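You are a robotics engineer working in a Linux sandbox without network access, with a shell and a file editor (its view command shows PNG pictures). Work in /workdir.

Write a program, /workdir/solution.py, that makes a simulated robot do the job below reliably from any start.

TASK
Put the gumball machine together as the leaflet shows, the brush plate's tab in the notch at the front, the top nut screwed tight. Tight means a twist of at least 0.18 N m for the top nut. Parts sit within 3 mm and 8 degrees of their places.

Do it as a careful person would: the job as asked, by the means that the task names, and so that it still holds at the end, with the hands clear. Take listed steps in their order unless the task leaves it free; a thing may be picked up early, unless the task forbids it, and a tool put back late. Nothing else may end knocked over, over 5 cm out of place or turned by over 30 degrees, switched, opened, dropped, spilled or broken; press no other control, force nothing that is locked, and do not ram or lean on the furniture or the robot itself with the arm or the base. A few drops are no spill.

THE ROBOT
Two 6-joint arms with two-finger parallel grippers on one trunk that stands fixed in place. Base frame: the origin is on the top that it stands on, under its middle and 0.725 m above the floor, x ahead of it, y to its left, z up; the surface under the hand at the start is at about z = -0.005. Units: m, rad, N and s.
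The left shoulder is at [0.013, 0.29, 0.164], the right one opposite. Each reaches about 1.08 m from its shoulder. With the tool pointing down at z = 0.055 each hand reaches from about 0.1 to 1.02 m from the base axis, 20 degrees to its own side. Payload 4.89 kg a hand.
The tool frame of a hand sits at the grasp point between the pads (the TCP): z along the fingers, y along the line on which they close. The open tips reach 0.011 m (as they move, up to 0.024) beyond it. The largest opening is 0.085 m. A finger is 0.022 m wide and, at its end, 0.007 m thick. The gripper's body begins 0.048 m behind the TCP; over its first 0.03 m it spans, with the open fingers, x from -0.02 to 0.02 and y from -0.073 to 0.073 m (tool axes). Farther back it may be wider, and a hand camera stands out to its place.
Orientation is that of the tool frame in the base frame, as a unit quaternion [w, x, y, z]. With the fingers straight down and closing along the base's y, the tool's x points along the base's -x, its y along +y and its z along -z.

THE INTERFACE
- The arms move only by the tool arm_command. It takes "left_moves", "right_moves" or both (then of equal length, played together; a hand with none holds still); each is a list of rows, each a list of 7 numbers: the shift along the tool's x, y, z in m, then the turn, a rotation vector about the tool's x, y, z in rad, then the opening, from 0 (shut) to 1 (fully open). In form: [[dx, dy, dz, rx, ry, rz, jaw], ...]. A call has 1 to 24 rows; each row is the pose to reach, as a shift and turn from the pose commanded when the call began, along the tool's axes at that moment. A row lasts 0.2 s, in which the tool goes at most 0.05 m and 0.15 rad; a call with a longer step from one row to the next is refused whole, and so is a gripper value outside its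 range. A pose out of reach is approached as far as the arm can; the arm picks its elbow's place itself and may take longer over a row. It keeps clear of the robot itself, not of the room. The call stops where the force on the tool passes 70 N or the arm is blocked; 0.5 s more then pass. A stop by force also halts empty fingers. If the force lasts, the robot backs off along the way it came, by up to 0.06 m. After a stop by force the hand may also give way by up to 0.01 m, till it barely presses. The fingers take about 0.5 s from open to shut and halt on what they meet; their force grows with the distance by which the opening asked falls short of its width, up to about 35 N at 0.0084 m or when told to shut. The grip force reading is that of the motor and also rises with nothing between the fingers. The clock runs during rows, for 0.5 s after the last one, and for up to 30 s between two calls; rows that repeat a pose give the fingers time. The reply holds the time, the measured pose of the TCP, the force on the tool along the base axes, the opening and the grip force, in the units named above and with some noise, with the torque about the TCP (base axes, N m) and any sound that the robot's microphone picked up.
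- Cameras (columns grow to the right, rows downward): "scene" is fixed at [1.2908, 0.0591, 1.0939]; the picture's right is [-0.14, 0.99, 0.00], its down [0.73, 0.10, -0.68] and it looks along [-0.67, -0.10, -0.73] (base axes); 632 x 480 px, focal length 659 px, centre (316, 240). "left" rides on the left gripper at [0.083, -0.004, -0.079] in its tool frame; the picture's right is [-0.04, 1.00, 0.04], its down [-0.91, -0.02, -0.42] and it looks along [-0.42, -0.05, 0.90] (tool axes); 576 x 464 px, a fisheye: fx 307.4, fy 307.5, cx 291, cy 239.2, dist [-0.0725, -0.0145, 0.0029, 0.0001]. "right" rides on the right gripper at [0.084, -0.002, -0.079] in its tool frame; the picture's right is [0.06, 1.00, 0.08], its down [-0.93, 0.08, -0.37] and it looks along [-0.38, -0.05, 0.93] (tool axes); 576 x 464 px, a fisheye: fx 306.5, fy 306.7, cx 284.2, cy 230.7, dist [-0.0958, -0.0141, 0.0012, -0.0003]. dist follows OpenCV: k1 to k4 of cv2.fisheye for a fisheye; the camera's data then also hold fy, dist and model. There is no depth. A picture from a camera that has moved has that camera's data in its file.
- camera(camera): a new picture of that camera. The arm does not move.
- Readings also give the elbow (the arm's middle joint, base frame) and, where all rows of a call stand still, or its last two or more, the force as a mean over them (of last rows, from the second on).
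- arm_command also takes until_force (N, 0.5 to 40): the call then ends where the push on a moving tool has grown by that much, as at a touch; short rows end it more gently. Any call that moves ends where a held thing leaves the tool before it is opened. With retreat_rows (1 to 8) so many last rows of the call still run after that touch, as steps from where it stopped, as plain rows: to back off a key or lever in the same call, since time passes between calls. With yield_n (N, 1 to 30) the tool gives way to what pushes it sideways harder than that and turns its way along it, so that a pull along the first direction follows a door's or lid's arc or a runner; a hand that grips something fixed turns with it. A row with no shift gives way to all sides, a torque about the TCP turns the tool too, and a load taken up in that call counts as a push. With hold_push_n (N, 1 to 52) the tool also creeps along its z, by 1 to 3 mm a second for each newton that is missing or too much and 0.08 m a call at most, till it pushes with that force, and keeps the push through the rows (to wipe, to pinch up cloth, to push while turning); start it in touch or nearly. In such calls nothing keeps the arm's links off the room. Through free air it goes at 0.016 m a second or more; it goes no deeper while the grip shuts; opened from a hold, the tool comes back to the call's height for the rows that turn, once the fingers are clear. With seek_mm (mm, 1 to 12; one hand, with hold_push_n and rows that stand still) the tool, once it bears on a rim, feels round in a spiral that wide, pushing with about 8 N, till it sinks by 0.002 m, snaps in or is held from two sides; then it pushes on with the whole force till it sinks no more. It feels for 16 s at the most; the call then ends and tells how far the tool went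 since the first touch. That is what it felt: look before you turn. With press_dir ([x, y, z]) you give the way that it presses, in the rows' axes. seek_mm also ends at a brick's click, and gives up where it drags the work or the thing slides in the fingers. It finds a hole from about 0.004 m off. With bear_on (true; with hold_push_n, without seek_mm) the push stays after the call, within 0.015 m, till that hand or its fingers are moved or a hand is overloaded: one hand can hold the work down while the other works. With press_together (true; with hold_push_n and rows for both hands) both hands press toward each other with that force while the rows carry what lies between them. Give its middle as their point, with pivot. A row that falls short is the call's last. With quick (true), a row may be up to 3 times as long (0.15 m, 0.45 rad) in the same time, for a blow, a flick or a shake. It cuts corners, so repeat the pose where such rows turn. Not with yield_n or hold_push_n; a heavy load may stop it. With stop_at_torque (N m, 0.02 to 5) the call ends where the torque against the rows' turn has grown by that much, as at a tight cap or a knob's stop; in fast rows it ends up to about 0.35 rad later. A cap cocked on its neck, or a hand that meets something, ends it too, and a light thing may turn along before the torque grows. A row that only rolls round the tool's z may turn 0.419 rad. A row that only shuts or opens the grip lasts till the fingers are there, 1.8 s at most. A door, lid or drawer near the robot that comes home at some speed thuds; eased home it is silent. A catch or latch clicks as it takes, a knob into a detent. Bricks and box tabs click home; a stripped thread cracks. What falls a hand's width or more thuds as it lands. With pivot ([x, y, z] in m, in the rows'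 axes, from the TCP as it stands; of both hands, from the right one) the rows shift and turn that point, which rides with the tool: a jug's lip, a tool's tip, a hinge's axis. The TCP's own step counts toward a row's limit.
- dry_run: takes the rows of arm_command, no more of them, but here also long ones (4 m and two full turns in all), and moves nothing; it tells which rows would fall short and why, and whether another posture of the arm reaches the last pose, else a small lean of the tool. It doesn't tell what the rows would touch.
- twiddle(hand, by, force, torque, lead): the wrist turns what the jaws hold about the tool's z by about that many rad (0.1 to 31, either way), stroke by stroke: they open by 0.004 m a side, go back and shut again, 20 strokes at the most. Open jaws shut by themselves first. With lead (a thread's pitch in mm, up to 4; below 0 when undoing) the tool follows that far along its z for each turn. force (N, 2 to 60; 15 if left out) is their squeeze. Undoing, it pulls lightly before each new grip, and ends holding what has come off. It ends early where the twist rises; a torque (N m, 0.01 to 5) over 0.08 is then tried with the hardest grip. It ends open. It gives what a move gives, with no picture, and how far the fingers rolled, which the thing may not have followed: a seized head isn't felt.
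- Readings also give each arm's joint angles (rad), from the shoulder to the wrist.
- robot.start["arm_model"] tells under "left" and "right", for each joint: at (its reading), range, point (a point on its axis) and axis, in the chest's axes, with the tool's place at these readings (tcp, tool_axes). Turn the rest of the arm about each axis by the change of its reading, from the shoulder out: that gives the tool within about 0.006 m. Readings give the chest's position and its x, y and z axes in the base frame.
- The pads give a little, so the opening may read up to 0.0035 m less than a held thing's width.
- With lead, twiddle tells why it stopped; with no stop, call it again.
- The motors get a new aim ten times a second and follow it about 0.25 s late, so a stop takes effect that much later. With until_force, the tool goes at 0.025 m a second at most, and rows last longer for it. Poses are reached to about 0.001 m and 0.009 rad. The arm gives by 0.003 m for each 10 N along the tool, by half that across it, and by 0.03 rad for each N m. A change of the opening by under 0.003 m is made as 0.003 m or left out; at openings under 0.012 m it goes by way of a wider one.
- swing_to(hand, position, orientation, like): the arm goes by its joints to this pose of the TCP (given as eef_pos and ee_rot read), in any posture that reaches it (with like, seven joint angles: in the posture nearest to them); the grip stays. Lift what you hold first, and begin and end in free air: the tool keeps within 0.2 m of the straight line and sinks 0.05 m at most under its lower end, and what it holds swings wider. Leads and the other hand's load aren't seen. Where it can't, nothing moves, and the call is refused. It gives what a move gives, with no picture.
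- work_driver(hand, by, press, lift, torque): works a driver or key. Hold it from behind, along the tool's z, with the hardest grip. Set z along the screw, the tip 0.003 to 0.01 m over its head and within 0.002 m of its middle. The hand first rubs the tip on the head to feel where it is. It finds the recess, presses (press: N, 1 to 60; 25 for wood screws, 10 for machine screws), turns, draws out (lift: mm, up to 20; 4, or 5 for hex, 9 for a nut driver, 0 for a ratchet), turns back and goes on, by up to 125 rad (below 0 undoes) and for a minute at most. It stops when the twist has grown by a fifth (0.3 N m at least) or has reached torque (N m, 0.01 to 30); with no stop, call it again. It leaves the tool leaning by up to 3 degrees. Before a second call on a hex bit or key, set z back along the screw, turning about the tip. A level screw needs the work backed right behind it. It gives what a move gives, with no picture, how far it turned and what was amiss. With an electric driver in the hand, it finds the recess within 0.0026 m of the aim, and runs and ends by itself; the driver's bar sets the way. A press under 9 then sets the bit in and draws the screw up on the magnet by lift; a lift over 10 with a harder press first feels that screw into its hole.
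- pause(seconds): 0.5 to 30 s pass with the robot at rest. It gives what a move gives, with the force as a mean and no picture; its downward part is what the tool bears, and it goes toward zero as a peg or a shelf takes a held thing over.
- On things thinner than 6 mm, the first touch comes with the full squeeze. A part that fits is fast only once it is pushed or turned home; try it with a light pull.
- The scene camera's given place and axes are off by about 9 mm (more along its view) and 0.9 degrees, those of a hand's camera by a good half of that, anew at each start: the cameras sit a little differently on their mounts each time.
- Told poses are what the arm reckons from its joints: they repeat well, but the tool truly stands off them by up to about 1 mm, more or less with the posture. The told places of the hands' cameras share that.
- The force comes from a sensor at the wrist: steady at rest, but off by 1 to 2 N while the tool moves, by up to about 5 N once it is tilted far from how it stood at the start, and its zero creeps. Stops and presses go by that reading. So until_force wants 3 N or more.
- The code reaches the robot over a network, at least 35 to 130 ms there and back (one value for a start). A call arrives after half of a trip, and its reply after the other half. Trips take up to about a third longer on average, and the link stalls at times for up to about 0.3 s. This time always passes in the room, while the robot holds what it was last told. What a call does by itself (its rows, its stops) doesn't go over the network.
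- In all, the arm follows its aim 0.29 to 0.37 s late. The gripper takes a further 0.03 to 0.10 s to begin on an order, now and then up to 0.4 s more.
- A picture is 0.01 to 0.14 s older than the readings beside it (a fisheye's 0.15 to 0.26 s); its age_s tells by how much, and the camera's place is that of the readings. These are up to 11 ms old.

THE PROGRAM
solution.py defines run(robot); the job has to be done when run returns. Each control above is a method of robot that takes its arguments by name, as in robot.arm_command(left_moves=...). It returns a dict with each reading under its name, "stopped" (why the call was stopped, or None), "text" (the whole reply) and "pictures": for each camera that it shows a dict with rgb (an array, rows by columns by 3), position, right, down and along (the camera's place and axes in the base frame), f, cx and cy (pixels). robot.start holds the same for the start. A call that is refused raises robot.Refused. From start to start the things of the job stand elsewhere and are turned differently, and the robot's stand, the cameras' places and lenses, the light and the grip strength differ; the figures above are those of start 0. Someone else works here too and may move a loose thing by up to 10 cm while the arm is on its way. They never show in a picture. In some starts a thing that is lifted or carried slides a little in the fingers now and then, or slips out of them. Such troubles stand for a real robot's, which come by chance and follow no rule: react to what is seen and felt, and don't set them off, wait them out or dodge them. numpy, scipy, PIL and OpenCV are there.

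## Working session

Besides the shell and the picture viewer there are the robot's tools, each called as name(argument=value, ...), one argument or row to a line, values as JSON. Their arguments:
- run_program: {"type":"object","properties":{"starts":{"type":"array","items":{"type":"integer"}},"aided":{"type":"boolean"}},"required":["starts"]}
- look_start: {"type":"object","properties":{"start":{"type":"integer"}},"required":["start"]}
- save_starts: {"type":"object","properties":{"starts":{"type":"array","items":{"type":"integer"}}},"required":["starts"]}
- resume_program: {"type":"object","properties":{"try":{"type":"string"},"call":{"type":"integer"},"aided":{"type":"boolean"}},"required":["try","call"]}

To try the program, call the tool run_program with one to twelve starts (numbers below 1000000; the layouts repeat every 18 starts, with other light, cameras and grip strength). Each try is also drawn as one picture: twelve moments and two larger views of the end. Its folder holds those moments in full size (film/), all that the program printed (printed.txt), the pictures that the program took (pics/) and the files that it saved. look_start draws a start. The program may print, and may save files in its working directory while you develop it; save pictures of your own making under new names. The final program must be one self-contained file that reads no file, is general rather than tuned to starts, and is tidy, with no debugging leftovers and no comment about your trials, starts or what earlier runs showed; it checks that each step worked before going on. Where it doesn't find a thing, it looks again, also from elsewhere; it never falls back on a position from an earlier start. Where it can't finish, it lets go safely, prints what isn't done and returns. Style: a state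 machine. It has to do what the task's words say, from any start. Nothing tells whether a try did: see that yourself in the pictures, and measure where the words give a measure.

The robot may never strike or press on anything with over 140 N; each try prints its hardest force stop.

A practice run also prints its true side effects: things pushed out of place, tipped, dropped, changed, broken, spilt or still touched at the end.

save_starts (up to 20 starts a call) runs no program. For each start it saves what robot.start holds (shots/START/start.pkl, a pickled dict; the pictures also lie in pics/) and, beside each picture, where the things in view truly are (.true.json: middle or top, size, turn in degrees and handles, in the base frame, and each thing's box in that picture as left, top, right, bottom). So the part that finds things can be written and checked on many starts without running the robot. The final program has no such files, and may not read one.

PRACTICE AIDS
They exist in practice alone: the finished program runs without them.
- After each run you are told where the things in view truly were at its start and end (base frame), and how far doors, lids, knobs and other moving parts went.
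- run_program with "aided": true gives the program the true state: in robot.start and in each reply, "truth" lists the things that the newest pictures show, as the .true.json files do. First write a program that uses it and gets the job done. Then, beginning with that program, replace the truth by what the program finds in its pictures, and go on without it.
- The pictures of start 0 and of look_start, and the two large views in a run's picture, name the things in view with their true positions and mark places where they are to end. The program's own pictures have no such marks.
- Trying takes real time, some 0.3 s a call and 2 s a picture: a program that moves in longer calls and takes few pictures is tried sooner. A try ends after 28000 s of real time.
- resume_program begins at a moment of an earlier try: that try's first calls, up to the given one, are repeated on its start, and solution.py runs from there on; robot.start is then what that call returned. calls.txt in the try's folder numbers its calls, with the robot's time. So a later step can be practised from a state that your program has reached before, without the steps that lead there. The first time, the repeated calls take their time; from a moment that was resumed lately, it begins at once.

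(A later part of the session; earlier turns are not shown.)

```bash
cd /workdir && ls && cat src/i_job.py
```

```text
bak
dev
pics
runs
shots
solution.py
src
start0


# ---------------------------------------------------------------------------------------------
# The job
# ---------------------------------------------------------------------------------------------

class State(Enum):
    SURVEY = auto()     # find the base, the parts and the leaflets
    CHOOSE = auto()     # choose a hand and a grip for the next part
    SIGHT = auto()      # see just where the machine stands
    APPROACH = auto()   # go over the part and look at it again
    GRASP = auto()
    STAND_UP = auto()   # turn a part upright that had fallen over
    PINCH = auto()      # lift a part that lies upside down or hangs askew
    TOPPLE = auto()     # let it sink onto the table, right side up
    SET_DOWN = auto()   # put it on the table, to take it anew
    NUDGE = auto()      # push it out of a place that is too narrow for the fingers
    CARRY = auto()      # bring it over the rod
    AIM = auto()        # look at the part in the hand, and line it up with the rod
    LOWER = auto()      # feel the way down to its seat
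    RELEASE = auto()
    PRESS = auto()      # push the gasket home
    SCREW = auto()      # start the nut on its thread
    TIGHTEN = auto()
    INSPECT = auto()    # see that the part sits in its place
    NEXT = auto()       # go on to the next part
    RETRY = auto()      # lift the part off the machine, to aim anew
    RECOVER = auto()    # get the hand free after a step that failed
    SEEK = auto()       # find a part that was lost
    FINISH = auto()
    DONE = auto()


TOUCH = 4               # N; a touch that the force sensor tells from its noise
MOST_SETBACKS = 10      # for each part
MOST_ATTEMPTS = 20      # to take a part
THREAD_PITCH = 1.0      # mm
TORQUES = (0.28, 0.28, 0.28, 0.28, 0.25, 0.22, 0.22, 0.2, 0.19, 0.19)   # N m; weak fingers slip at the higher ones


def twist_reached(stopped, asked):
    """The torque that a twiddle came to, by why it stopped."""
    told = re.search(r"at about ([0-9.]+) N m", stopped)
    return float(told[1]) if told else asked * ("torque asked" in stopped)


class Job:
    """Each state is the method of that name; it returns the next state, or raises Trouble."""

    def __init__(self, robot):
        self.bench = Bench(robot)
        self.state, self.attempts, self.setbacks = State.SURVEY, 0, 0
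        self.grip, self.failed = None, []   # the grip in use; those that came to nothing on this part
        self.spot = None                    # where the part is to be set down; None: it goes on the machine
        self.way_back = None                # the spot and the yaw at which it was taken off the table
        self.topple_at = None               # the stance in which a pinched part touches the table
        self.sightings = []                 # views of the part from the hand's way down to it
        self.lost_at = None
        self.felt_seat = False              # whether the hand has felt the part reach its seat
        self.fit_error = np.eye(4)          # of a free fit to the part in the hand

    def run(self):
        while self.state is not State.DONE:
            self.state = self.act()

    def act(self):
        try:
            return getattr(self, self.state.name.lower())()
        except (Trouble, ArithmeticError, LookupError, ValueError, cv2.error) as trouble:
            print(f"{self.state.name}: {trouble}")
            self.setbacks += 3 if self.state is State.SEEK else 1
            if isinstance(trouble, NoGrip):
                return State.NUDGE
            if self.setbacks > MOST_SETBACKS + 2 or self.grip is None:
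                return State.FINISH
            self.failed.append(self.grip)
            return State.RETRY if self.state in (State.LOWER, State.SCREW) and self.setbacks % 2 else State.RECOVER

    @property
    def step(self):
        return STEPS[len(self.bench.built)]

    @property
    def part(self):
        return self.step.part

    @property
    def hand(self):
        return self.grip.hand

    @property
    def base(self):
        return self.bench.things[BASE]

    def look(self):
        return self.bench.look(self.hand, close=True)

    def metres(self, size):
        return size * self.bench.scale * MM

    def height(self):
        """Where the held part's foot is on the machine."""
        return (self.hand.carried().position[2] - self.base.position[2]) / self.metres(1)

    def over_part(self, height):
        grip, middle = self.grip, self.bench.things[self.part].middle
        foot = middle + self.metres(grip.step.part.middle_height) * tool_axes(grip.pick_yaw, grip.tip)[:, 2]
        return grip.stance(foot + height * grip.way_out, grip.pick_yaw, self.bench.scale, grip.tip)

    def holding_at(self, height):
        """The tool's pose that holds the part upright over its goal, with its foot at this height."""
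        goal, held = self.base.pose if self.spot is None else self.spot, self.hand.load.pose
        tool = frame(axes=tool_axes(self.grip.place_yaw, self.grip.lean))
        tool = turned(tool, tilt_of(tool @ held) * unit(np.cross((tool @ held)[:3, 2], UP)), np.zeros(3))
        if self.part.period:
            likenesses = 360 / self.part.period
            tool = turned(tool, wrap(likenesses * (yaw_of(goal) - yaw_of(tool @ held))) / likenesses * UP, np.zeros(3))
        return shifted(tool, goal[:3, 3] + self.metres(height) * UP - (tool @ held)[:3, 3])

    def rise(self, **options):
        """Go straight up: off the table, or off the machine till all is over its rod; whether it was stopped."""
        hand = self.hand
        lowest = hand.carried().position if hand.load else apply(hand.pose(), (-PAD_HALF_WIDTH, 0, PAD_TIP))
        at_machine = length((lowest - self.base.position)[:2]) < 0.08
        way = self.bench.table + (self.metres(OVER_ROD) if at_machine else LOW if hand.load else 0.15) - lowest[2]
        return way > 0.002 and hand.move(shifted(hand.pose(), way * UP), rest=1, **options)

    def go_over_rod(self):
        above = self.grip.stance(self.base.point(OVER_ROD + 15), self.grip.place_yaw, self.bench.scale)
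        self.bench.make_way(self.hand, [above])
        self.bench.travel(self.hand, above)

    # The part in the hand

    def free_fit(self, thing, view, pinch):
        """The held part, fitted with all the freedom that it has between the pads."""
        ahead, across, along = self.hand.pose()[:3, :3].T
        turns = [0.05 * across, 0.02 * np.cross(across, UP), 0.1 * bool(self.part.period) * UP]
        freedom = may_move([0.005 * (self.part is not NUT) * ahead, 0.0001 * across, 0.005 * along], turns)
        for reach in (0.005, 0):
            thing = thing.fitted([view], freedom, reach, pinch)
        return thing

    def grip_point(self):
        """The point at which the pads hold the part."""
        aside = self.grip.side * self.metres(self.step.aside) * self.hand.pose()[:3, 1]
        return self.hand.carried().point(self.step.low + 5) + aside

    def best_turned(self, thing, view):
        spins = np.arange(-21, 22, 3) * DEG if self.part.period else [0]
        guesses = [replace(thing, pose=thing.pose @ upright((0, 0, 0), spin)) for spin in spins]
        return guesses[np.argmax([guess.evidence(view) for guess in guesses] - 0.3 * np.abs(spins))]

    def check_hold(self):
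        """See whether the part has slid in the fingers; the view that was taken for it."""
        hand, view, pinch = self.hand, self.look(), self.grip_point()
        was, across = hand.carried(), hand.pose()[:3, 1]
        tilts = [sag * across for sag in (0, -8, 8)]
        if self.part is GLOBE:
            tilts += [roll * np.cross(across, UP) for roll in (-4, 4)]
        guesses = [replace(was, pose=shifted(turned(was.pose, tilt * DEG, pinch), -slide * UP))
                   for slide in (0, 0.005, 0.011) for tilt in tilts]
        slid = max((self.free_fit(self.best_turned(guess, view), view, pinch) for guess in guesses),
                   key=lambda thing: thing.agreement - 0.5 * tilt_of(inverse(was.pose) @ thing.pose))
        # One view tells the depth poorly, and the tilt of a flat part too: these change only on clear evidence.
        turns = [0.01 * bool(self.part.period) * UP]
        if self.part in (SLEEVE, GLOBE):
            turns = [0.01 * across, 0.01 * np.cross(across, UP)]
        freedom = may_move([0.0003 * across, 0.001 * (UP if self.part is NUT else np.cross(across, UP))], turns)
        thing, rolled = (guess.fitted([view], freedom, 0.001, pinch) for guess in (was, self.best_turned(was, view)))
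        if rolled.evidence(view) > thing.evidence(view) + 0.06:
            thing = rolled
        least = {GLOBE: 0.2, NUT: 0.3}.get(self.part, 0.35)
        if slid.agreement > max(least + 0.1, thing.agreement + 0.2):
            thing = replace(slid, pose=slid.pose @ self.fit_error).fitted([view], freedom, 0.001, pinch)
        elif thing.agreement < least:
            raise Trouble(f"the {self.part.name} does not show in the fingers")
        hand.load = replace(thing, pose=inverse(hand.pose()) @ thing.pose)
        return view

    # From the table to the machine

    def survey(self):
        self.bench.survey()
        return State.CHOOSE

    def choose(self):
        self.attempts += 1
        if self.attempts > MOST_ATTEMPTS:
            return State.FINISH
        self.bench.handled.add(self.part)
        if self.bench.things[self.part].part in PINCHES:
            return State.PINCH
        plan = plan_righting if self.bench.things[self.part].part.tip else plan_carry
        self.grip, self.spot = plan(self.bench, self.step, self.failed)
        self.felt_seat = False
        return State.SIGHT if self.spot is None else State.APPROACH

    def approach(self):
        bench, hand, part = self.bench, self.hand, self.part
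        goal = self.base.point(OVER_ROD) if self.spot is None else self.spot[:3, 3]
        bench.make_way(hand, [self.over_part(HOVER), self.over_part(0),
                              self.grip.stance(goal, self.grip.place_yaw, bench.scale)])
        hand.opening, self.sightings = MAX_OPENING, []
        if bench.on_machine(bench.things[part].position):
            bench.travel(hand, self.over_part((self.base.point(OVER_ROD) - bench.things[part].position)[2]))
            return State.GRASP
        for height in (HOVER, 0.035):
            bench.travel(hand, self.over_part(height), [part])
            view, was = self.look(), bench.things[part]
            thing = was.fitted([view], on_the_level(was.part), 0.007)
            vague = was.part in (LYING_GLOBE, LYING_NUT, LEANING_NUT)   # one view can't better what two have told
            if thing.agreement < (0.3 if vague else 0.45) or length(thing.middle - was.middle) > 0.008:
                print(f"the {part.name} is not where it was")
                bench.track_down(part, [view], np.append(was.middle[:2], bench.table))
                return State.CHOOSE
            if vague:
                break
            bench.things[part] = thing
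            self.sightings.append(view)
            if bench.space(hand, [part]).clearance(self.over_part(0.035)) < 0.003:
                break
        return State.GRASP

    def take(self, stance, skew, by_touch=False):
        """Bring the fingers round the part and shut them; held askew, it may be wider by skew.

        With by_touch they first feel for the table: sight may err by half the height of a flat part.
        """
        hand, part, width = self.hand, self.part, self.metres(self.grip.step.width)
        hand.grip(width + skew + self.grip.step.spare * MM)
        goal = hand.arm.pose(stance)
        hand.move(shifted(goal, 0.025 * self.grip.way_out))
        touched = hand.feel(goal[:3, 3] - hand.pose()[:3, 3], TOUCH)
        if touched and length((hand.pose() - goal)[:3, 3]) > 0.003:
            raise Trouble(f"the fingers met something on their way to the {part.name}")
        if touched or (by_touch and hand.feel(-0.012 * UP, TOUCH)):
            hand.move(shifted(hand.pose(), 0.002 * self.grip.way_out))
        if not -0.0035 < hand.grip(0) - width < skew + 0.003 or hand.shut():
            raise Trouble(f"the fingers did not close on the {part.name}")
        thing = self.bench.things.pop(part)
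        hand.load = replace(thing, pose=inverse(hand.pose()) @ thing.pose)

    def grasp(self):
        bench, hand, part, thing = self.bench, self.hand, self.part, self.bench.things[self.part]
        self.take(self.over_part(0), 0.006 * bool(self.grip.step.part.tip),
                  by_touch=part is GASKET and self.setbacks > 0 and not bench.on_machine(thing.position))
        if thing.part.tip:
            return State.STAND_UP
        view = self.look()
        if part is NUT and self.sightings:      # too small for one view to tell its depth; heights count from its foot
            thing = thing.fitted([*self.sightings, view], on_the_level(part, 0.002), 0.004)
            bench.table = self.base.pose[2, 3] = thing.position[2]
        if part is GLOBE:                       # the pads tilt it as they shut
            thing = self.free_fit(thing, view, self.grip_point())
        else:
            thing = thing.fitted([view], on_the_level(part, growth=0.02 * (part is GASKET)), 0.005)
        hand.load = replace(thing, pose=inverse(hand.pose()) @ thing.pose)
        self.fit_error = inverse(self.free_fit(thing, view, self.grip_point()).pose) @ thing.pose
        if not bench.on_machine(thing.position):
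            self.way_back = thing.pose, self.grip.pick_yaw
        hand.move(shifted(hand.pose(), 0.015 * UP), 0.04)
        self.rise()
        taken = hand.carried()
        self.check_hold()
        if length(hand.carried().middle - taken.middle) > 0.005:
            raise Trouble(f"the {part.name} has slid in the fingers")
        return State.CARRY if self.spot is None else State.SET_DOWN

    def stand_up(self):
        hand, grip = self.hand, self.grip
        turn, middle = -grip.tip * hand.pose()[:3, 1], hand.carried().middle
        grip.tip, self.way_back = 0.0, (self.spot, grip.place_yaw)
        foot = middle - self.metres(grip.step.part.middle_height) * UP
        hand.load = Thing(grip.step.part, inverse(turned(hand.pose(), turn, middle)) @ frame(foot), self.bench.scale)
        hand.move(shifted(hand.pose(), (self.bench.table + LOW - foot[2]) * UP), 0.05)
        poses = [turned(hand.pose(), share * turn, hand.carried().middle) for share in np.linspace(0, 1, 24)]
        if turn.any() and self.bench.space(hand).clearance([*map(hand.arm.stance_of, poses)]).min() > 0.003:
            hand.play(poses)
        return State.SET_DOWN

    def let_go(self):
        self.hand.load = None
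        self.hand.move(shifted(self.hand.pose(), 0.0005 * UP))
        self.hand.grip(self.metres(self.grip.step.width) + 0.75 * self.grip.step.spare * MM)

    def pinch(self):
        self.grip, picks, self.topple_at = plan_pinch(self.bench, self.bench.things[self.part], self.failed)
< truncated lines 298-322 >
...self.hand.feel(-self.metres(55) * UP, TOUCH):
            raise Trouble(f"the {self.part.name} met no table")
        thing = self.hand.carried()
        self.lost_at = np.append(thing.position[:2], self.bench.table)
        self.bench.things[self.part] = replace(thing, pose=upright(self.lost_at, yaw_of(thing.pose)))
        self.let_go()
        self.rise()
        return State.SEEK if self.setbacks else State.CHOOSE

    def nudge(self):
        self.grip, first, last = plan_nudge(self.bench, self.step)
        hand = self.hand
        self.bench.make_way(hand, [raised(first, HOVER), first, last])
        hand.grip(0)
        self.bench.travel(hand, raised(first, HOVER))
        for stance in (first, last):
            if hand.feel((hand.arm.pose(stance) - hand.pose())[:3, 3], TOUCH):
                break
        self.lost_at = np.append(hand.pose()[:2, 3], self.bench.table)
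        self.rise()
        hand.grip(MAX_OPENING)
        return State.SEEK

    def carry(self):
        self.bench.carry(self.hand, self.holding_at(OVER_ROD), self.metres(BASE.radius + self.part.radius + 30))
        return State.AIM

    # Onto the machine

    def seated(self, step):
        """A step's part as it is to sit on the machine."""
        looks = replace(GASKET, column=(COLLAR_RADIUS, COLLAR_TOP - step.seat)) if step.part is GASKET else step.part
        return Thing(looks, shifted(self.base.pose, self.metres(step.seat) * UP), self.bench.scale)

    def past_load(self, view):
        return view.without(self.hand.carried().solids()) if self.hand.load else view

    def look_past(self, view, guide):
        """Two views of the guide past the held part, with the hand turned as it is for this view."""
        bench, hand, above = self.bench, self.hand, self.hand.pose()
        shifts = np.concatenate([reach * heading(all_round(18)) for reach in (0.03, 0.06, 0.09, 0.12)])
        stances = np.array([hand.arm.stance_of(shifted(above, shift)) for shift in shifts])
        room = bench.space(hand).clearance(np.linspace(hand.stance(), stances, 6))
        view = self.past_load(view)
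        sight = [replace(guide, pose=shifted(guide.pose, -shift)).outline(view)[3] for shift in shifts]
        sight = np.where(room.min(0) > min(0.015, room[0, 0] - 0.001), sight, 0)
        worth = np.outer(sight, sight) * np.clip(length(shifts - shifts[:, None]), 0.01, 0.15)
        views = []
        for chosen in np.unravel_index(np.argmax(worth), worth.shape) if worth.any() else ():
            hand.follow([hand.stance(), stances[chosen]])
            views.append(self.past_load(self.look()))
        return views

    def guide(self):
        """What shows best where the machine stands."""
        return self.seated(STEPS[PARTS.index(LID)]) if LID in self.bench.built else self.base

    def follow_machine(self, views, reach=0.006):
        """Take the machine's place from these views; whether they allow that it is there."""
        guide = self.guide()
        seen = guide.fitted(views, on_the_level(guide.part, 0.001), reach)
        if seen.agreement < 0.4:
            return not seen.seen
        self.base.pose = seen.pose @ inverse(guide.pose) @ self.base.pose
        self.base.pose[2, 3] = self.bench.table
        return True

    def sight(self):
        """The hand is turned as it will be with the part, so that its camera errs alike on part and machine."""
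        if not self.hand.load:
            self.go_over_rod()
        if not self.follow_machine(self.look_past(self.look(), self.guide())):
            raise Trouble("the machine is not where it was")
        return State.AIM if self.hand.load else State.APPROACH

    def aim(self):
        guide = self.guide()
        guide = guide.fitted([self.past_load(self.check_hold())], on_the_level(guide.part), 0)
        if guide.seen and guide.agreement < 0.4:
            raise Trouble("the machine is not where it was")
        self.rise()
        self.hand.move(self.holding_at(OVER_ROD), rest=1)
        self.check_hold()
        return State.LOWER

    def taps(self):
        """Poses just above the place where the part has met something, from which it may go past that."""
        pose, axis = shifted(self.hand.pose(), 0.002 * UP), self.hand.carried().position
        pitch = 0.0005 if self.part is WHEEL else 0.0008
        around = [shifted(pose, pitch * ring * out) for ring in (1, 2, 3) for out in heading(all_round(5 * ring))]
        if self.part is PLATE and self.height() < COLLAR_TOP + 1:       # its tab has missed the notch
            return [turned(pose, turn * DEG * UP, axis) for turn in (0, 2, -2, 4, -4)] + around * (self.setbacks > 2)
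        return [pose] + around

    def lower(self):
        hand, step = self.hand, self.step
        while self.height() > step.entry + 9:
            if hand.move(self.holding_at(max(self.height() - 100, step.entry + 6)), 0.025, until_force=6):
                raise Trouble(f"the {self.part.name} met something above its guide")
        self.check_hold()
        line = self.holding_at(step.entry + 4)
        hand.move(line, rest=1)
        deepest, last_touch, taps, tried, guided = np.inf, np.inf, [], 0, False
        when_down = State.SCREW if self.part is NUT else State.RELEASE
        for _ in range(90):
            stroke = self.metres(np.clip(self.height() - step.stop + 6, 6, 45))
            touched = hand.feel((line - hand.pose())[:3, 3] * (1, 1, 0) - stroke * UP, step.push)
            height = self.height()
            if height < step.seat - 4.5:
                raise Trouble(f"the {self.part.name} met nothing at its seat")
            if not touched:
                continue
            went_on, dropped = height < deepest - 2, height < last_touch - 2.5
            if height < step.stop + (5 if self.part is NUT and went_on and taps else 2.3):
                self.felt_seat = dropped
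                return when_down
            if went_on:
                deepest, taps, tried = height, self.taps(), 0
            if height < step.stop + step.slack:
                guided = guided or dropped      # a part that only creeps down is tipping on a rim
                if guided and tried >= 5:
                    return when_down
            if tried == len(taps):
                break
            line, last_touch, tried = taps[tried], height, tried + 1
            hand.move(line, rest=1)
        raise Trouble(f"the {self.part.name} does not go down to its seat")

    def release(self):
        self.let_go()
        self.rise()
        return State.PRESS if self.part is GASKET else State.INSPECT

    def press(self):
        """Walk the gasket down the collar with the shut fingers, on two opposite sides by turns, till it is flat."""
        hand, stances = plan_press(self.bench)
        self.grip.hand, poses, tops = hand, [hand.arm.pose(stance) for stance in stances], [OVER_COLLAR, 98]
        hand.grip(0)
        self.bench.make_way(hand, [raised(stances[0], 0.16), *stances[::5]])
        self.bench.travel(hand, raised(stances[0], 0.16))
        hand.move(poses[0], rest=1)
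        for force in np.minimum(np.arange(14, 50, 3), 32).tolist():
            hand.feel(self.metres(tops[-1] - force / 1.7 - OVER_COLLAR) * UP, force)
            tops.append(OVER_COLLAR + (hand.pose()[2, 3] - poses[0][2, 3]) / self.metres(1))
            hand.move(poses[0])
            self.felt_seat = max(tops[-6:]) + np.ptp(tops[-6:]) / 2 < self.step.seat + 13
            if self.felt_seat:
                break
            hand.play(poses + poses[-1:])
            poses.reverse()
        self.rise()
        return State.INSPECT

    def screw(self):
        hand, axis, stroke = self.hand, self.hand.carried().position, 2.5
        for angle in (max(stroke - 2.9 - hand.stance()[TURN], 0.3), -stroke):
            hand.play([turned(hand.pose(), share * angle * UP, axis) for share in np.linspace(0.05, 1, 20)],
                      hold_push_n=4)
        before = self.height()
        hand.feel(0.006 * UP, 7)
        if self.height() > before + 1.5:
            raise Trouble("the top nut did not catch its thread")
        self.let_go()
        return State.TIGHTEN

    def tighten(self):
        hand, rolled, tight = self.hand, 0.0, 0
        if length((hand.pose()[:3, 3] - self.base.position)[:2]) > 0.005 or abs(hand.stance()[LEAN]) > 0.1:
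            self.go_over_rod()
        for torque in TORQUES:
            foot = max(self.step.stop - THREAD_PITCH * rolled / (2 * np.pi), self.step.seat)
            yaw = azimuth(hand.pose()[:3, 1]) - np.pi / 2
            hand.move(frame(self.base.point(foot + 7) + PAD_TIP * UP, tool_axes(yaw, 0)))
            reply = self.bench.link.call("twiddle", hand=hand.side, by=15, torque=torque, lead=THREAD_PITCH)
            hand.opening = float(hand.read("width"))
            rolled += reply["fingers rolled"]
            tight = tight + 1 if twist_reached(reply["stopped"] or "", torque) >= min(torque, 0.22) else 0
            if tight == 2:
                hand.move(shifted(hand.pose(), 0.04 * UP))
                return State.INSPECT
        raise Trouble("the top nut does not come tight")

    def find_on_machine(self, views):
        """The part as it lies on its seat, or has stuck above that."""
        seated, step = self.seated(self.step), self.step
        heights = np.arange(0, {GASKET: 25, GLOBE: 18}.get(self.part, 12), 3.5)
        yaws = {WHEEL: range(0, 120, 6), PLATE: range(-20, 21, 5)}.get(self.part, [0])
        guesses = [replace(seated, pose=seated.pose @ upright(self.metres(height) * UP, yaw * DEG))
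                   for height in heights for yaw in yaws]
        turns = 0.05 * np.diag([self.part not in (GLOBE, NUT)] * 2 + [bool(self.part.period)])
        freedom = may_move(0.005 * np.eye(3), turns)
        fits = [thing.fitted(views, freedom, 0.01 if step.aside else 0.003).fitted(views, freedom, 0)
                for thing in (seated, likeliest(guesses, views, 0.002))]
        return max(fits, key=lambda thing: thing.agreement)

    def sits(self, thing):
        """Whether a part was seen to be in its place, with no side of it standing proud."""
        seated, likenesses = self.seated(self.step), 360 / (self.part.period or 1)
        offset, error = thing.middle - seated.middle, inverse(seated.pose) @ thing.pose
        proud = offset[2] + self.metres(self.part.radius) * tilt_of(error)
        limit = (min(self.step.proud, np.inf if self.felt_seat else 5.5) + 0.3 * self.setbacks) * MM
        return (thing.agreement > 0.35 and length(offset[:2]) < 0.006 and proud < limit
                and abs(wrap(likenesses * yaw_of(error))) < likenesses * 7 * DEG)

    def inspect(self):
        self.hand.grip(MAX_OPENING)
        views = [self.look()]
        views += self.look_past(views[0], self.seated(self.step))
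        self.follow_machine([view.without(self.seated(self.step).solids()) for view in views])
        if not self.sits(self.find_on_machine(views)):
            raise Trouble(f"the {self.part.name} does not show in its place")
        return State.NEXT

    def next(self):
        self.bench.things.pop(self.part, None)
        self.bench.built.append(self.part)
        self.attempts, self.setbacks, self.failed = 0, 0, []
        return State.CHOOSE if len(self.bench.built) < len(STEPS) else State.FINISH

    # When a step has failed

    def put_down(self):
        """Lower the load onto whatever is under it."""
        with contextlib.suppress(Trouble):
            self.hand.feel((self.bench.table - 0.005 - self.hand.carried().position[2]) * UP, TOUCH)

    def bare_spot(self):
        """A spot with room to set the load down, and the hand's yaw there."""
        thing, turns = self.hand.carried(), wrap(all_round(24))
        yaws = azimuth(self.hand.pose()[:3, 1]) - np.pi / 2 + turns
        places = [*itertools.islice(self.bench.free_spots(self.part, thing), self.setbacks % 4, 60, 4)]
        worth = np.minimum([room_at(self.bench, self.grip, place, yaws)[0] for place in places], 0.04)
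        place, turn = np.unravel_index(np.argmax(worth - 0.004 * np.abs(turns)), worth.shape)
        return upright(places[place], yaw_of(thing.pose) + turns[turn]), yaws[turn]

    def retry(self):
        if not self.hand.load or self.hand.shut() or self.rise(until_force=10):
            return State.RECOVER
        return State.SIGHT

    def recover(self):
        hand = self.hand
        if hand.load and hand.load.part in PINCHES:
            self.put_down()
        if hand.load and not hand.shut() and not self.rise(until_force=10):
            self.spot, yaw = self.way_back or self.bare_spot()
            self.grip, self.way_back = replace(self.grip, place_yaw=yaw), None
            return State.SET_DOWN
        last_seen = hand.carried() if hand.load else self.bench.things.get(self.part, self.base)
        self.lost_at = np.append(last_seen.middle[:2], self.bench.table)
        if hand.opening < MAX_OPENING:
            self.let_go()
            with contextlib.suppress(Trouble):
                hand.move(shifted(hand.pose(), 0.03 * self.grip.way_out))
                self.rise()
            hand.grip(MAX_OPENING)
        return State.SEEK

    def seek(self):
        if self.setbacks > MOST_SETBACKS:
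            return State.FINISH
        bench, part = self.bench, self.part
        views = bench.look_twice(self.base.point(self.step.seat + part.middle_height), 0.29)
        if not self.follow_machine(views, 0.012) and self.find_on_machine(views).agreement < 0.45:
            views = bench.measure_base()
        if not bench.find(part, views) and length(self.lost_at - self.base.position) < 0.2:
            thing = self.find_on_machine(views)
            if thing.agreement > 0.45:
                offset = apply(inverse(self.base.sized), thing.position) / MM
                if part in (GASKET, NUT) and length(offset[:2]) < 4 and offset[2] < self.step.stop + 1.5:
                    bench.things.pop(part, None)
                    return State.PRESS if part is GASKET else State.TIGHTEN
                bench.things[part] = thing
                return State.NEXT if self.sits(thing) else State.CHOOSE
            if part is GASKET and (thing := hanging_gasket(views, self.base.position, bench.scale)).agreement > 0.3:
                bench.things[part] = thing
                return State.CHOOSE
        bench.track_down(part, views, self.lost_at)
        return State.CHOOSE

    def finish(self):
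        for hand in self.bench.hands:
            with contextlib.suppress(Trouble):
                if hand.load:
                    self.put_down()
                    self.let_go()
                    self.rise()
                self.bench.draw_in(hand)
        missing = [part.name for part in PARTS if part not in self.bench.built]
        print("not fitted: " + ", ".join(missing) if missing else "the gumball machine is put together")
        return State.DONE


def run(robot):
    Job(robot).run()
```

```bash
cd /workdir && cmp solution.py bak/solution_113.py; cat src/*.py | cmp - solution.py; du -sh runs; df -h /workdir | tail -1; ls runs | tail -30; wc -l src/*.py
```

```text
6.5G	runs
/dev/vda        252G  9.6G   72G  12% /
105_start800
105_start801
105_start802
106_start786
107_start786
108_start786
109_start786
110_start803
110_start804
110_start805
110_start806
110_start807
110_start808
110_start809
110_start810
110_start811
110_start812
110_start813
110_start814
111_start812
112_start812
113_start815
113_start816
113_start817
113_start818
113_start819
113_start820
113_start821
113_start822
113_start824
   116 src/a_head.py
   298 src/b_plan.py
   133 src/c_hand.py
   289 src/d_view.py
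   359 src/e_parts.py
   214 src/f_find.py
   288 src/g_bench.py
   277 src/h_grips.py
   607 src/i_job.py
  2581 total
```

```bash
cd /workdir && cat src/g_bench.py
```

```text
# ---------------------------------------------------------------------------------------------
# The bench: what stands where, and how the arms get about
# ---------------------------------------------------------------------------------------------

PARTS = (WHEEL, PLATE, SLEEVE, GASKET, GLOBE, LID, NUT)
HIGH_WRIST, HOVER, LOW = 0.66, 0.1, 0.04
WORK_RADIUS, TALLEST = 0.53, 0.28       # farther from the base, things so tall may stand unseen
ARMS_APART = 0.01                       # the robot lets its arms come no closer


class Bench:
    """things holds the base and the parts on the table; built lists those on the machine.

    Parts that were handled may have fallen over.
    """

    def __init__(self, robot):
        self.link = Link(robot)
        self.hands = [Hand(self.link, side) for side in ("left", "right")]
        self.scale, self.table = 1.06, -0.005
        self.things, self.handled, self.built, self.leaflets, self.overview = {}, set(), [], [], []

    def other(self, hand):
        return self.hands[hand is self.hands[0]]

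    def view(self, hand, picture, close=False):
        """With close, the view is of what is at the fingers: the arms can only be behind that."""
        balls = np.concatenate([hand.balls()[:2 + len(ARM_BALLS)], self.other(hand).balls(), MAST_BALLS])
        fingers = [apply(hand.pose(), corners) for corners in finger_solids(hand.read("width"))]
        return View(picture, hand.lens, balls[:0 if close else None], fingers)

    def look(self, hand, close=False):
        return self.view(hand, self.link.call("camera", camera=hand.side)["pictures"][hand.side], close)

    # Moving

    def solids(self, close_to=()):
        bodies = [body_planes(self.things[BASE])] if BASE in self.things and BASE not in close_to else []
        return bodies + [leaflet.planes() for leaflet in self.leaflets]

    def space(self, hand, close_to=(), other=True):
        """The room for a hand that is to come close to some parts; without other, that arm can make way."""
        posts = [(*thing.post(), part in close_to or thing.part in close_to)
                 for part, thing in self.things.items() if part is not BASE]
        if BASE in self.things:
            base, close = self.things[BASE], BASE in close_to
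            tiers = [(80, 70, True), (48, 98, close), (8, 232, close)] + [(67, 200, close)] * (GASKET in self.built)
            posts += [(*base.position[:2], radius * self.scale * MM, base.point(height)[2], arm_only)
                      for radius, height, arm_only in tiers]
        balls = self.other(hand).balls()[:None if other else 3]
        balls[3:, 3] += ARMS_APART
        return Space(hand.arm, hand.stance()[SWING], hand.shape(), hand.load_shape(), self.table, posts,
                     self.solids(close_to), balls)

    def travel(self, hand, stance, close_to=()):
        path = self.space(hand, close_to).path(hand.stance(), stance)
        if path is None:
            raise Trouble(f"no free way for the {hand.side} arm")
        hand.follow(path)

    def carry(self, hand, goal, keep_off):
        """Take the load to a tool pose: low over the table where there is room, and up only that far from it."""
        ends = hand.stance(), hand.arm.stance_of(goal)
        first, last = (np.array([*apply(hand.arm.pose(end), hand.load.position), end[SWING] + end[TURN], end[LEAN]])
                       for end in ends)
        keep_off = min(keep_off, length((first - last)[:2]))
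        passable = self.space(hand, other=False).checker(*ends, 0.012)
        for height, aside, share, lean in itertools.product(
                (LOW, 0.07, 0.11, 0.16), (0, 0.6, -0.6, 1.2, -1.2), (1, 0.5, 0), (90 * DEG, 49 * DEG)):
            beside = (last[:3] + keep_off * heading(azimuth(first - last) + aside))[:2]
            level, yaw, lean = self.table + height, first[3] + share * (last - first)[3], min(lean, last[4])
            route = np.array([first, (*first[:2], level, first[3], lean), (*beside, level, yaw, lean),
                              (*beside, last[2], yaw, lean), last])
            route = route[[True, *(np.abs(np.diff(route[:-1], axis=0)).max(1) > 0.02), True]]
            stances = hand.stances_for(np.concatenate([np.linspace(*leg, 30) for leg in itertools.pairwise(route)]))
            if passable(stances):
                self.make_way(hand, stances[::-15][::-1])
                if self.space(hand).checker(*ends, 0.012)(stances):
                    return hand.follow(route, hand.stances_for)
        self.make_way(hand, ends[1:])
        self.travel(hand, ends[1])

    def make_way(self, hand, stances):
        """Put the other arm where it leaves this hand room for these stances and the ways between them."""
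        idle = self.other(hand)
        route = np.concatenate([np.linspace(*leg, 6) for leg in itertools.pairwise([hand.stance(), *stances])])
        centres, radii = hand.arm.balls(route, hand.shape())
        parked = np.array([idle.stance()] + [(swing, reach, HIGH_WRIST, idle.stance()[TURN], 0)
                                             for swing in np.arange(-2.6, 2.61, 0.13) for reach in (0.2, 0.4)])
        idle_centres, idle_radii = idle.arm.balls(parked, idle.shape())
        room = np.min(ball_gaps(idle_centres, centres.reshape(-1, 3), np.tile(radii, len(route))) - idle_radii, 1)
        space = self.space(idle)
        turning = np.linspace(parked * [0, 1, 1, 1, 1] + parked[0] * [1, 0, 0, 0, 0], parked, 12)[2:]
        free = self.space(idle, other=False).clearance(turning).min(0) > 0.02
        worth = np.minimum(room, 0.12) - 0.03 * np.abs(parked[:, SWING] - parked[0, SWING]) - 1.0 * ~free
        for best in np.argsort(-worth)[:3]:
            if worth[best] < min(room[0], 0.12) + 0.005:
                return
            path = space.path(parked[0], parked[best])
            if path:
                return idle.follow(path)

    def room_to_unknown(self, hand, stances):
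        """How far the hand keeps from whatever stands outside of the work area."""
        centres, radii = hand.arm.balls(stances, hand.shape())
        room = centres[..., 2] - self.table - TALLEST
        if BASE in self.things:
            room = np.maximum(room, WORK_RADIUS - length((centres - self.things[BASE].position)[..., :2]))
        return (room - radii)[:, len(ARM_BALLS):].min(1)

    def look_at(self, point, distance, taken=()):
        """A view of a point from above, from as far as can be from the views that were taken."""
        yaws, leans, farther = map(np.ravel, np.meshgrid(all_round(24), np.array([0, 25, 45]) * DEG, (0, 0.09, 0.22)))
        axes, options = tool_axes(yaws, leans), []
        for hand in self.hands:
            eyes = point - (distance + farther[:, None]) * (axes @ hand.mount[:3, 2])
            stances = hand.arm.stance(eyes - axes @ hand.mount[:3, 3], yaws, leans)
            room = np.minimum(self.space(hand, other=False).clearance(stances), self.room_to_unknown(hand, stances))
            worth = 4 * np.minimum(room, 0.04) - 0.06 * length((stances - hand.stance()) * STANCE_METRES)
            worth += np.min([length(eyes - view.eye) for view in taken] or [0], 0) - 3.5 * farther
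            options += [(worth[at], hand, stances[at]) for at in np.flatnonzero(room > 0.012)]
        for _, hand, stance in sorted(options, key=lambda option: -option[0])[:12:3]:
            with contextlib.suppress(Trouble):
                self.make_way(hand, [stance])
                self.travel(hand, stance)
                return self.look(hand)
        raise Trouble("no place to look from")

    # Finding

    def look_round(self):
        """Raise both hands over all that may stand on the table, look about, and calibrate the cameras."""
        views = {hand: [self.view(hand, self.link.robot.start["pictures"][hand.side])] for hand in self.hands}
        for hand in self.hands:
            start, high = hand.stance(), hand.stance()
            high[HEIGHT] = HIGH_WRIST
            upward = np.linspace(start, high, 12)
            high[REACH] = np.clip(start[REACH], 0.3, 0.58) if start[REACH] > 0 else -0.22
            hand.follow([start, *upward[hand.arm.joints(upward)[1] > 0][-1:], high])
        for hand, own in views.items():
            stance = hand.stance()
            sense = 1 if stance[TURN] > 0 else -1
            for turn, lean in ((2.2, 40), (1.1, -5), (0, 45), (-1.1, -5), (-2.2, 40)):
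                stance[[TURN, LEAN]] = sense * turn, lean * DEG
                with contextlib.suppress(Trouble):
                    self.travel(hand, stance)
                    own.append(self.look(hand))
            self.draw_in(hand)
            calibrate_aim(own)
            calibrate_place(own, hand.mount, hand.read("width"))
            for view in own:
                view.clear = view.unblocked()
            calibrate_colour(own)
        return sum(views.values(), [])

    def draw_in(self, hand):
        """Bring the hand upright and near its shoulder; an arm that reaches backward comes round to the front."""
        stance = hand.stance()
        backward = stance[REACH] < 0
        stance[[REACH, HEIGHT, LEAN]] = (-0.2, 0.74, 0) if backward else (0.35, HIGH_WRIST, 0)
        self.travel(hand, stance)
        if backward:
            stance[REACH] = 0.2
            hand.swing_to(stance)

    def may_lie(self, part, place, tip=0.0):
        """Whether a part can be at this place, tipped over so far; only a ring lies round another part.

        The parts lie near their base unless they have rolled away. Nuts that stand farther off are not this machine's.
        """
        reach = 0.48 if part is NUT and tip % 180 == 0 else 1.2 if part in self.handled else 0.65
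        apart = {other: length((thing.position - place)[:2]) for other, thing in self.things.items()
                 if other is not part and (part is not GASKET or other is BASE)}
        return (apart.get(BASE, 0) < reach
                and all(distance > other.radius * MM * (0.85 if other in (BASE, PLATE) else 1)
                        for other, distance in apart.items()))

    def on_machine(self, point):
        return length((point - self.things[BASE].position)[:2]) < 0.06

    def find(self, part, views, loose=False, where=lambda place: True):
        """Search the views for a part on the table; whether it was found."""
        found = [search(views, looks, self.scale, self.table,
                        lambda place: where(place) and self.may_lie(part, place, looks.tip), loose)
                 for looks in [part] + (FALLEN.get(part, []) if part in self.handled else [])]
        if any(found):
            self.things[part] = max(filter(None, found), key=lambda thing: merit(thing, nearest_views(views, thing)))
        return any(found)

    def hunt(self, parts, views, middle, **limits):
        """Find these parts, looking from ever more places round the middle where they don't show."""
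        spots = [middle + reach * out for reach, count in ((0, 1), (0.2, 5), (0.4, 9))
                 for out in heading(all_round(count))]

        def known(spot):
            """How well the views show the table round a spot, on the side where they show it worst."""
            points = spot + 0.07 * heading(all_round(12))
            return np.quantile(sum(sample(view.clear * (view.paper < 0.5), view.pixels(points), cv2.INTER_NEAREST)
                                   / length(view.eye - spot) ** 2 for view in views), 0.09)

        missing = [part for part in parts if not self.find(part, views, **limits)]
        while missing and spots:
            spots.sort(key=lambda spot: known(spot) + 15 * length(spot - middle))
            with contextlib.suppress(Trouble):
                views.append(self.look_at(spots.pop(0), 0.36 if {BASE, GLOBE}.isdisjoint(missing) else 0.46))
                missing = [part for part in missing if not self.find(part, views, **limits)]
        if missing:
            raise Trouble("not found: " + ", ".join(part.name for part in missing))

    def track_down(self, part, views, middle):
        """Find a part that has moved, and make sure of it in two new views."""
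        tried = []
        while len(tried) < 7:
            self.hunt([part], views, middle, where=lambda place: all(length(place[:2] - old) > 0.02 for old in tried))
            found, close = self.things[part].middle, []
            tried.append(found[:2])
            while len(close) < 4:
                close.append(self.look_at(found, 0.2 + 1.5 * part.radius * MM, taken=close))
                if close[1:] and self.find(part, close[-2:], where=lambda place: length((place - found)[:2]) < 0.06):
                    return
            views = views + close
        raise Trouble(f"the {part.name} does not show clearly")

    def look_twice(self, point, distance):
        first = self.look_at(point, distance)
        return [first, self.look_at(point, distance, taken=[first])]

    def survey(self):
        views = self.look_round()
        self.leaflets = find_leaflets(views, np.array([hand.balls()[1, :3] for hand in self.hands]))
        plain = [self.things[part] for part in (BASE, WHEEL, LID, GASKET) if self.find(part, views, loose=True)]
        if plain:
            self.scale, self.table = np.median([(thing.scale, thing.position[2]) for thing in plain], 0)
        self.find(GLOBE, views)
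        self.hunt([BASE], views, np.array([0.45, 0, self.table]))
        self.overview = views + self.measure_base(views)
        self.leaflets = [replace(leaflet, table=self.table) for leaflet in self.leaflets]
        self.hunt([GLOBE, WHEEL, LID, GASKET, SLEEVE, PLATE, NUT], self.overview, self.things[BASE].position)

    def free_spots(self, part, held=None):
        """Places where the table is bare, those with much room and near the part first."""
        base, here = self.things[BASE].position, np.append((held or self.things[part]).middle[:2], self.table)
        spots = np.concatenate([centre + reach * heading(all_round(1 + int(100 * reach)))
                                for centre, reaches in ((base, (0.19, 0.24, 0.29, 0.35)), (here, (0, 0.06, 0.12)))
                                for reach in reaches])
        room = np.min([length(spots - thing.position) - other.radius * self.scale * MM
                       for other, thing in self.things.items() if other is not part], 0) - part.radius * MM
        worth = np.minimum(room, 0.1) - 0.25 * length(spots - here)
        patch = np.concatenate([(part.radius + 35) * MM * share * heading(all_round(10)) for share in (0.2, 0.6, 1)])
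        return (spots[at] for at in np.argsort(-worth) if room[at] > 0.04 and self.may_lie(part, spots[at]) and all(
            share_of(self.overview, point[None], lambda view: view.table) > 0.6 for point in spots[at] + patch))

    def measure_base(self, far_views=()):
        """Take the base's place and front from close by, the first time its size and height too; the views for it."""
        views, freedom = [], on_the_level(BASE) if self.overview else on_the_level(BASE, 0.001, 0.005)
        while len(views) < 6:
            views.append(self.look_at(self.things[BASE].point(70), 0.34, taken=views))
            base = self.things[BASE].fitted(views, freedom, 0.006)
            if base.judged(views[-1:]).agreement < 0.4:
                views = views[-1:]
                self.hunt([BASE], views, base.position)
                far_views = []
                continue
            sides = [replace(base, pose=base.pose @ upright((0, 0, 0), turn)) for turn in all_round(4)]
            chrome = [np.mean([0.5] + [1 - red for view in [*views, *far_views] for red in face_colours(side, view)])
                      for side in sides]
            if len(views) >= 3 and np.diff(np.sort(chrome))[-1] > 0.25:
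                self.things[BASE] = sides[np.argmax(chrome)]
                self.scale, self.table = base.scale, base.position[2]
                return views
        raise Trouble("the front of the base was not made out")


def body_planes(base):
    sides = heading(yaw_of(base.pose) + all_round(16))
    return planes_round(apply(base.sized, MM * np.concatenate([BODY, KNOB_AND_CHUTE])),
                        unit(np.concatenate([sides + 0.12 * UP, sides + UP, [UP]])))


def face_colours(base, view):
    """Which points on the base's front are red in a view: on the coin plate, none are."""
    points = at_height(polyline((62, -15), (62, 15)), 42) * MM
    facing = unit(apply(inverse(base.pose), view.eye) - points * base.scale)[:, 0] > 0.12
    pixels = view.pixels(apply(base.sized, points))
    return np.float32(sample(view.red, pixels, cv2.INTER_NEAREST))[
        facing & (sample(view.clear, pixels, cv2.INTER_NEAREST) > 0)]
```

```bash
cd /workdir && cat src/c_hand.py; sed -n 296,326p src/i_job.py; cat runs/113_start815/printed.txt; cat runs/113_start821/printed.txt
```

```text
# ---------------------------------------------------------------------------------------------
# The hands
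# ---------------------------------------------------------------------------------------------

class Link:
    """The way to the robot; it keeps the newest readings."""

    def __init__(self, robot):
        self.robot, self.readings = robot, robot.start

    def call(self, control, **arguments):
        try:
            reply = getattr(self.robot, control)(**arguments)
        except self.robot.Refused as refusal:
            raise Trouble(f"{control} was refused: {refusal}") from refusal
        if "left_eef_pos" in reply:
            self.readings = reply
        return reply


class Hand:
    """One arm with its gripper and camera; load is the thing that it holds, in the tool frame."""

    ROWS_PER_CALL = 24

    def __init__(self, link, side):
        self.link, self.side = link, side
        self.arm = Kinematics(side, link.readings)
        self.opening = MAX_OPENING
        self.load = None
        self.mount = inverse(self.pose()) @ told_pose(link.readings["pictures"][side])
        self.lens = Lens(link.readings["pictures"][side])

    def read(self, name):
        return np.array(self.link.readings[f"{self.side}_{name}"], float)

    def pose(self):
        return frame(self.read("eef_pos"), Rotation.from_quat(np.roll(self.read("ee_rot"), -1)).as_matrix())

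    def joints(self):
        return np.delete(self.read("joint angles"), 2)

    def stance(self):
        return min((self.arm.stance_of(self.pose(), backward) for backward in (False, True)),
                   key=lambda stance: abs(wrap(self.arm.mirror * stance[SWING] - self.joints()[0])))

    def shut(self):
        return self.read("width") < 0.0015

    def carried(self):
        """The load in the base frame."""
        return replace(self.load, pose=self.pose() @ self.load.pose)

    def shape(self, opening=None):
        return hand_balls(self.read("width") if opening is None else opening, self.mount[:3, 3])

    def load_shape(self):
        return self.load.balls() if self.load else np.zeros((0, 4))

    def balls(self):
        """Balls (x, y, z, radius) that cover the arm with its foot and its load."""
        centres, radii = self.arm.balls(self.stance()[None], np.concatenate([self.shape(), self.load_shape()]))
        foot = [(*self.arm.shoulder[:2], 0.1, 0.07), (*self.arm.shoulder[:2], 0.03, 0.09)]
        return np.concatenate([foot, np.column_stack([centres[0], radii])])

    def rows(self, poses):
        steps = [inverse(self.pose()) @ pose for pose in poses]
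        return [[*map(float, step[:3, 3]), *map(float, rotation_vector(step[:3, :3])),
                 float(self.opening / MAX_OPENING)] for step in steps]

    def play(self, poses, **options):
        """Go through the poses, one to a row; whether a stop that the options ask for ended it early."""
        for batch in np.array_split(np.array(poses), -(-len(poses) // self.ROWS_PER_CALL)):
            stopped = self.link.call("arm_command", **{f"{self.side}_moves": self.rows(batch)}, **options)["stopped"]
            if self.load and self.shut():
                raise Trouble(f"the {self.load.part.name} slipped out of the fingers")
            if stopped and not options:
                raise Trouble(stopped)
            if stopped:
                return True
            give = 0.012 + 0.0005 * options.get("until_force", 0)
            if length(self.pose()[:3, 3] - batch[-1][:3, 3]) > give and "hold_push_n" not in options:
                raise Trouble(f"the {self.side} arm fell short")
        return False

    def line_to(self, goal, speed=0.1):
        start = self.pose()
        shift, turn = goal[:3, 3] - start[:3, 3], rotation_vector(goal[:3, :3] @ start[:3, :3].T)
        count = int(max(length(shift) / (0.2 * speed), length(turn) / 0.1)) + 1
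        return [frame(start[:3, 3] + share * shift, rotation(share * turn) @ start[:3, :3])
                for share in np.arange(1, count + 1) / count]

    def move(self, goal, speed=0.1, rest=0, **options):
        """Go to a pose in a straight line, and rest there for so many rows."""
        return self.play(self.line_to(goal, speed) + [goal] * rest, **options)

    def feel(self, shift, force):
        """Move slowly by the shift; whether a push of that force ended the move early."""
        speed = max(0.012, length(shift) / 4.6)
        return self.move(shifted(self.pose(), shift), speed, until_force=force)

    def stances_for(self, places):
        """The stances that bring the load's foot to these places (x, y, z, the hand's yaw and lean)."""
        yaws, leans = places[:, 3], places[:, 4]
        return self.arm.stance(places[:, :3] - tool_axes(yaws, leans) @ self.load.position, yaws, leans)

    def follow(self, path, to_stances=np.asarray):
        """Go along a path, slowing to a rest at each corner; a hand that is rolled aside is first set straight."""
        poses, speed = self.line_to(self.arm.pose(to_stances(np.array(path))[0])), 0.13 if self.load else 0.2
        for first, second in itertools.pairwise(path):
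            stances = to_stances(np.linspace(first, second, 21))
            tcp, axes = self.arm.tool(stances)
            turns = rotation_vector(axes[1:] @ axes[:-1].transpose(0, 2, 1))
            count = int(20 * max(length(np.diff(tcp, axis=0)).max() / (0.2 * speed),
                                 length(turns).max() / (0.65 * speed),
                                 np.abs(np.diff(stances[:, SWING])).max() / (0.5 * speed))) + 1
            shares = np.cumsum([0.5] + [1] * (count - 1) + [0.35, 0.15, 0]) / count
            poses += map(self.arm.pose, to_stances(first + np.outer(shares, second - first)))
        self.play(poses + poses[-1:])

    def swing_to(self, stance):
        pose = self.arm.pose(stance)
        self.link.call("swing_to", hand=self.side, position=pose[:3, 3].tolist(),
                       orientation=np.roll(Rotation.from_matrix(pose[:3, :3]).as_quat(), 1).tolist(),
                       like=np.insert(self.arm.joints(stance[None])[0][0], 2, 0).tolist())

    def grip(self, opening):
        """Ask for an opening; the opening that the fingers reach."""
        self.opening = float(np.clip(opening, 0, MAX_OPENING))
        self.play([self.pose()] * 2)
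        return float(self.read("width"))

    def topple(self):
        hand = self.hand
        self.bench.travel(hand, raised(self.topple_at, 0.05))
        hand.feel(-0.08 * UP, TOUCH)
        self.lost_at = np.append(hand.carried().middle[:2], self.bench.table)
        self.let_go()
        if self.grip.step.slant:
            hand.feel(-BACK_OFF * unit(hand.pose()[:3, 2] + 0.2 * UP), 8)
        self.rise()
        hand.grip(MAX_OPENING)
        return State.SEEK

    def set_down(self):
        self.bench.carry(self.hand, self.holding_at(LOW / self.metres(1)), 0)
        with contextlib.suppress(Trouble):
            self.check_hold()
        self.hand.move(self.holding_at(30), rest=1)
        if not self.hand.feel(-self.metres(55) * UP, TOUCH):
            raise Trouble(f"the {self.part.name} met no table")
        thing = self.hand.carried()
        self.lost_at = np.append(thing.position[:2], self.bench.table)
        self.bench.things[self.part] = replace(thing, pose=upright(self.lost_at, yaw_of(thing.pose)))
        self.let_go()
        self.rise()
        return State.SEEK if self.setbacks else State.CHOOSE

    def nudge(self):
        self.grip, first, last = plan_nudge(self.bench, self.step)
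        hand = self.hand
        self.bench.make_way(hand, [raised(first, HOVER), first, last])
        hand.grip(0)
CARRY: the globe slipped out of the fingers
SEEK: not found: globe
SEEK: not found: globe
SEEK: not found: globe
SEEK: not found: globe
not fitted: globe, lid, top nut
the brush plate is not where it was
CARRY: the gasket slipped out of the fingers
TOPPLE: the gasket slipped out of the fingers
GRASP: the top nut has slid in the fingers
the gumball machine is put together
```

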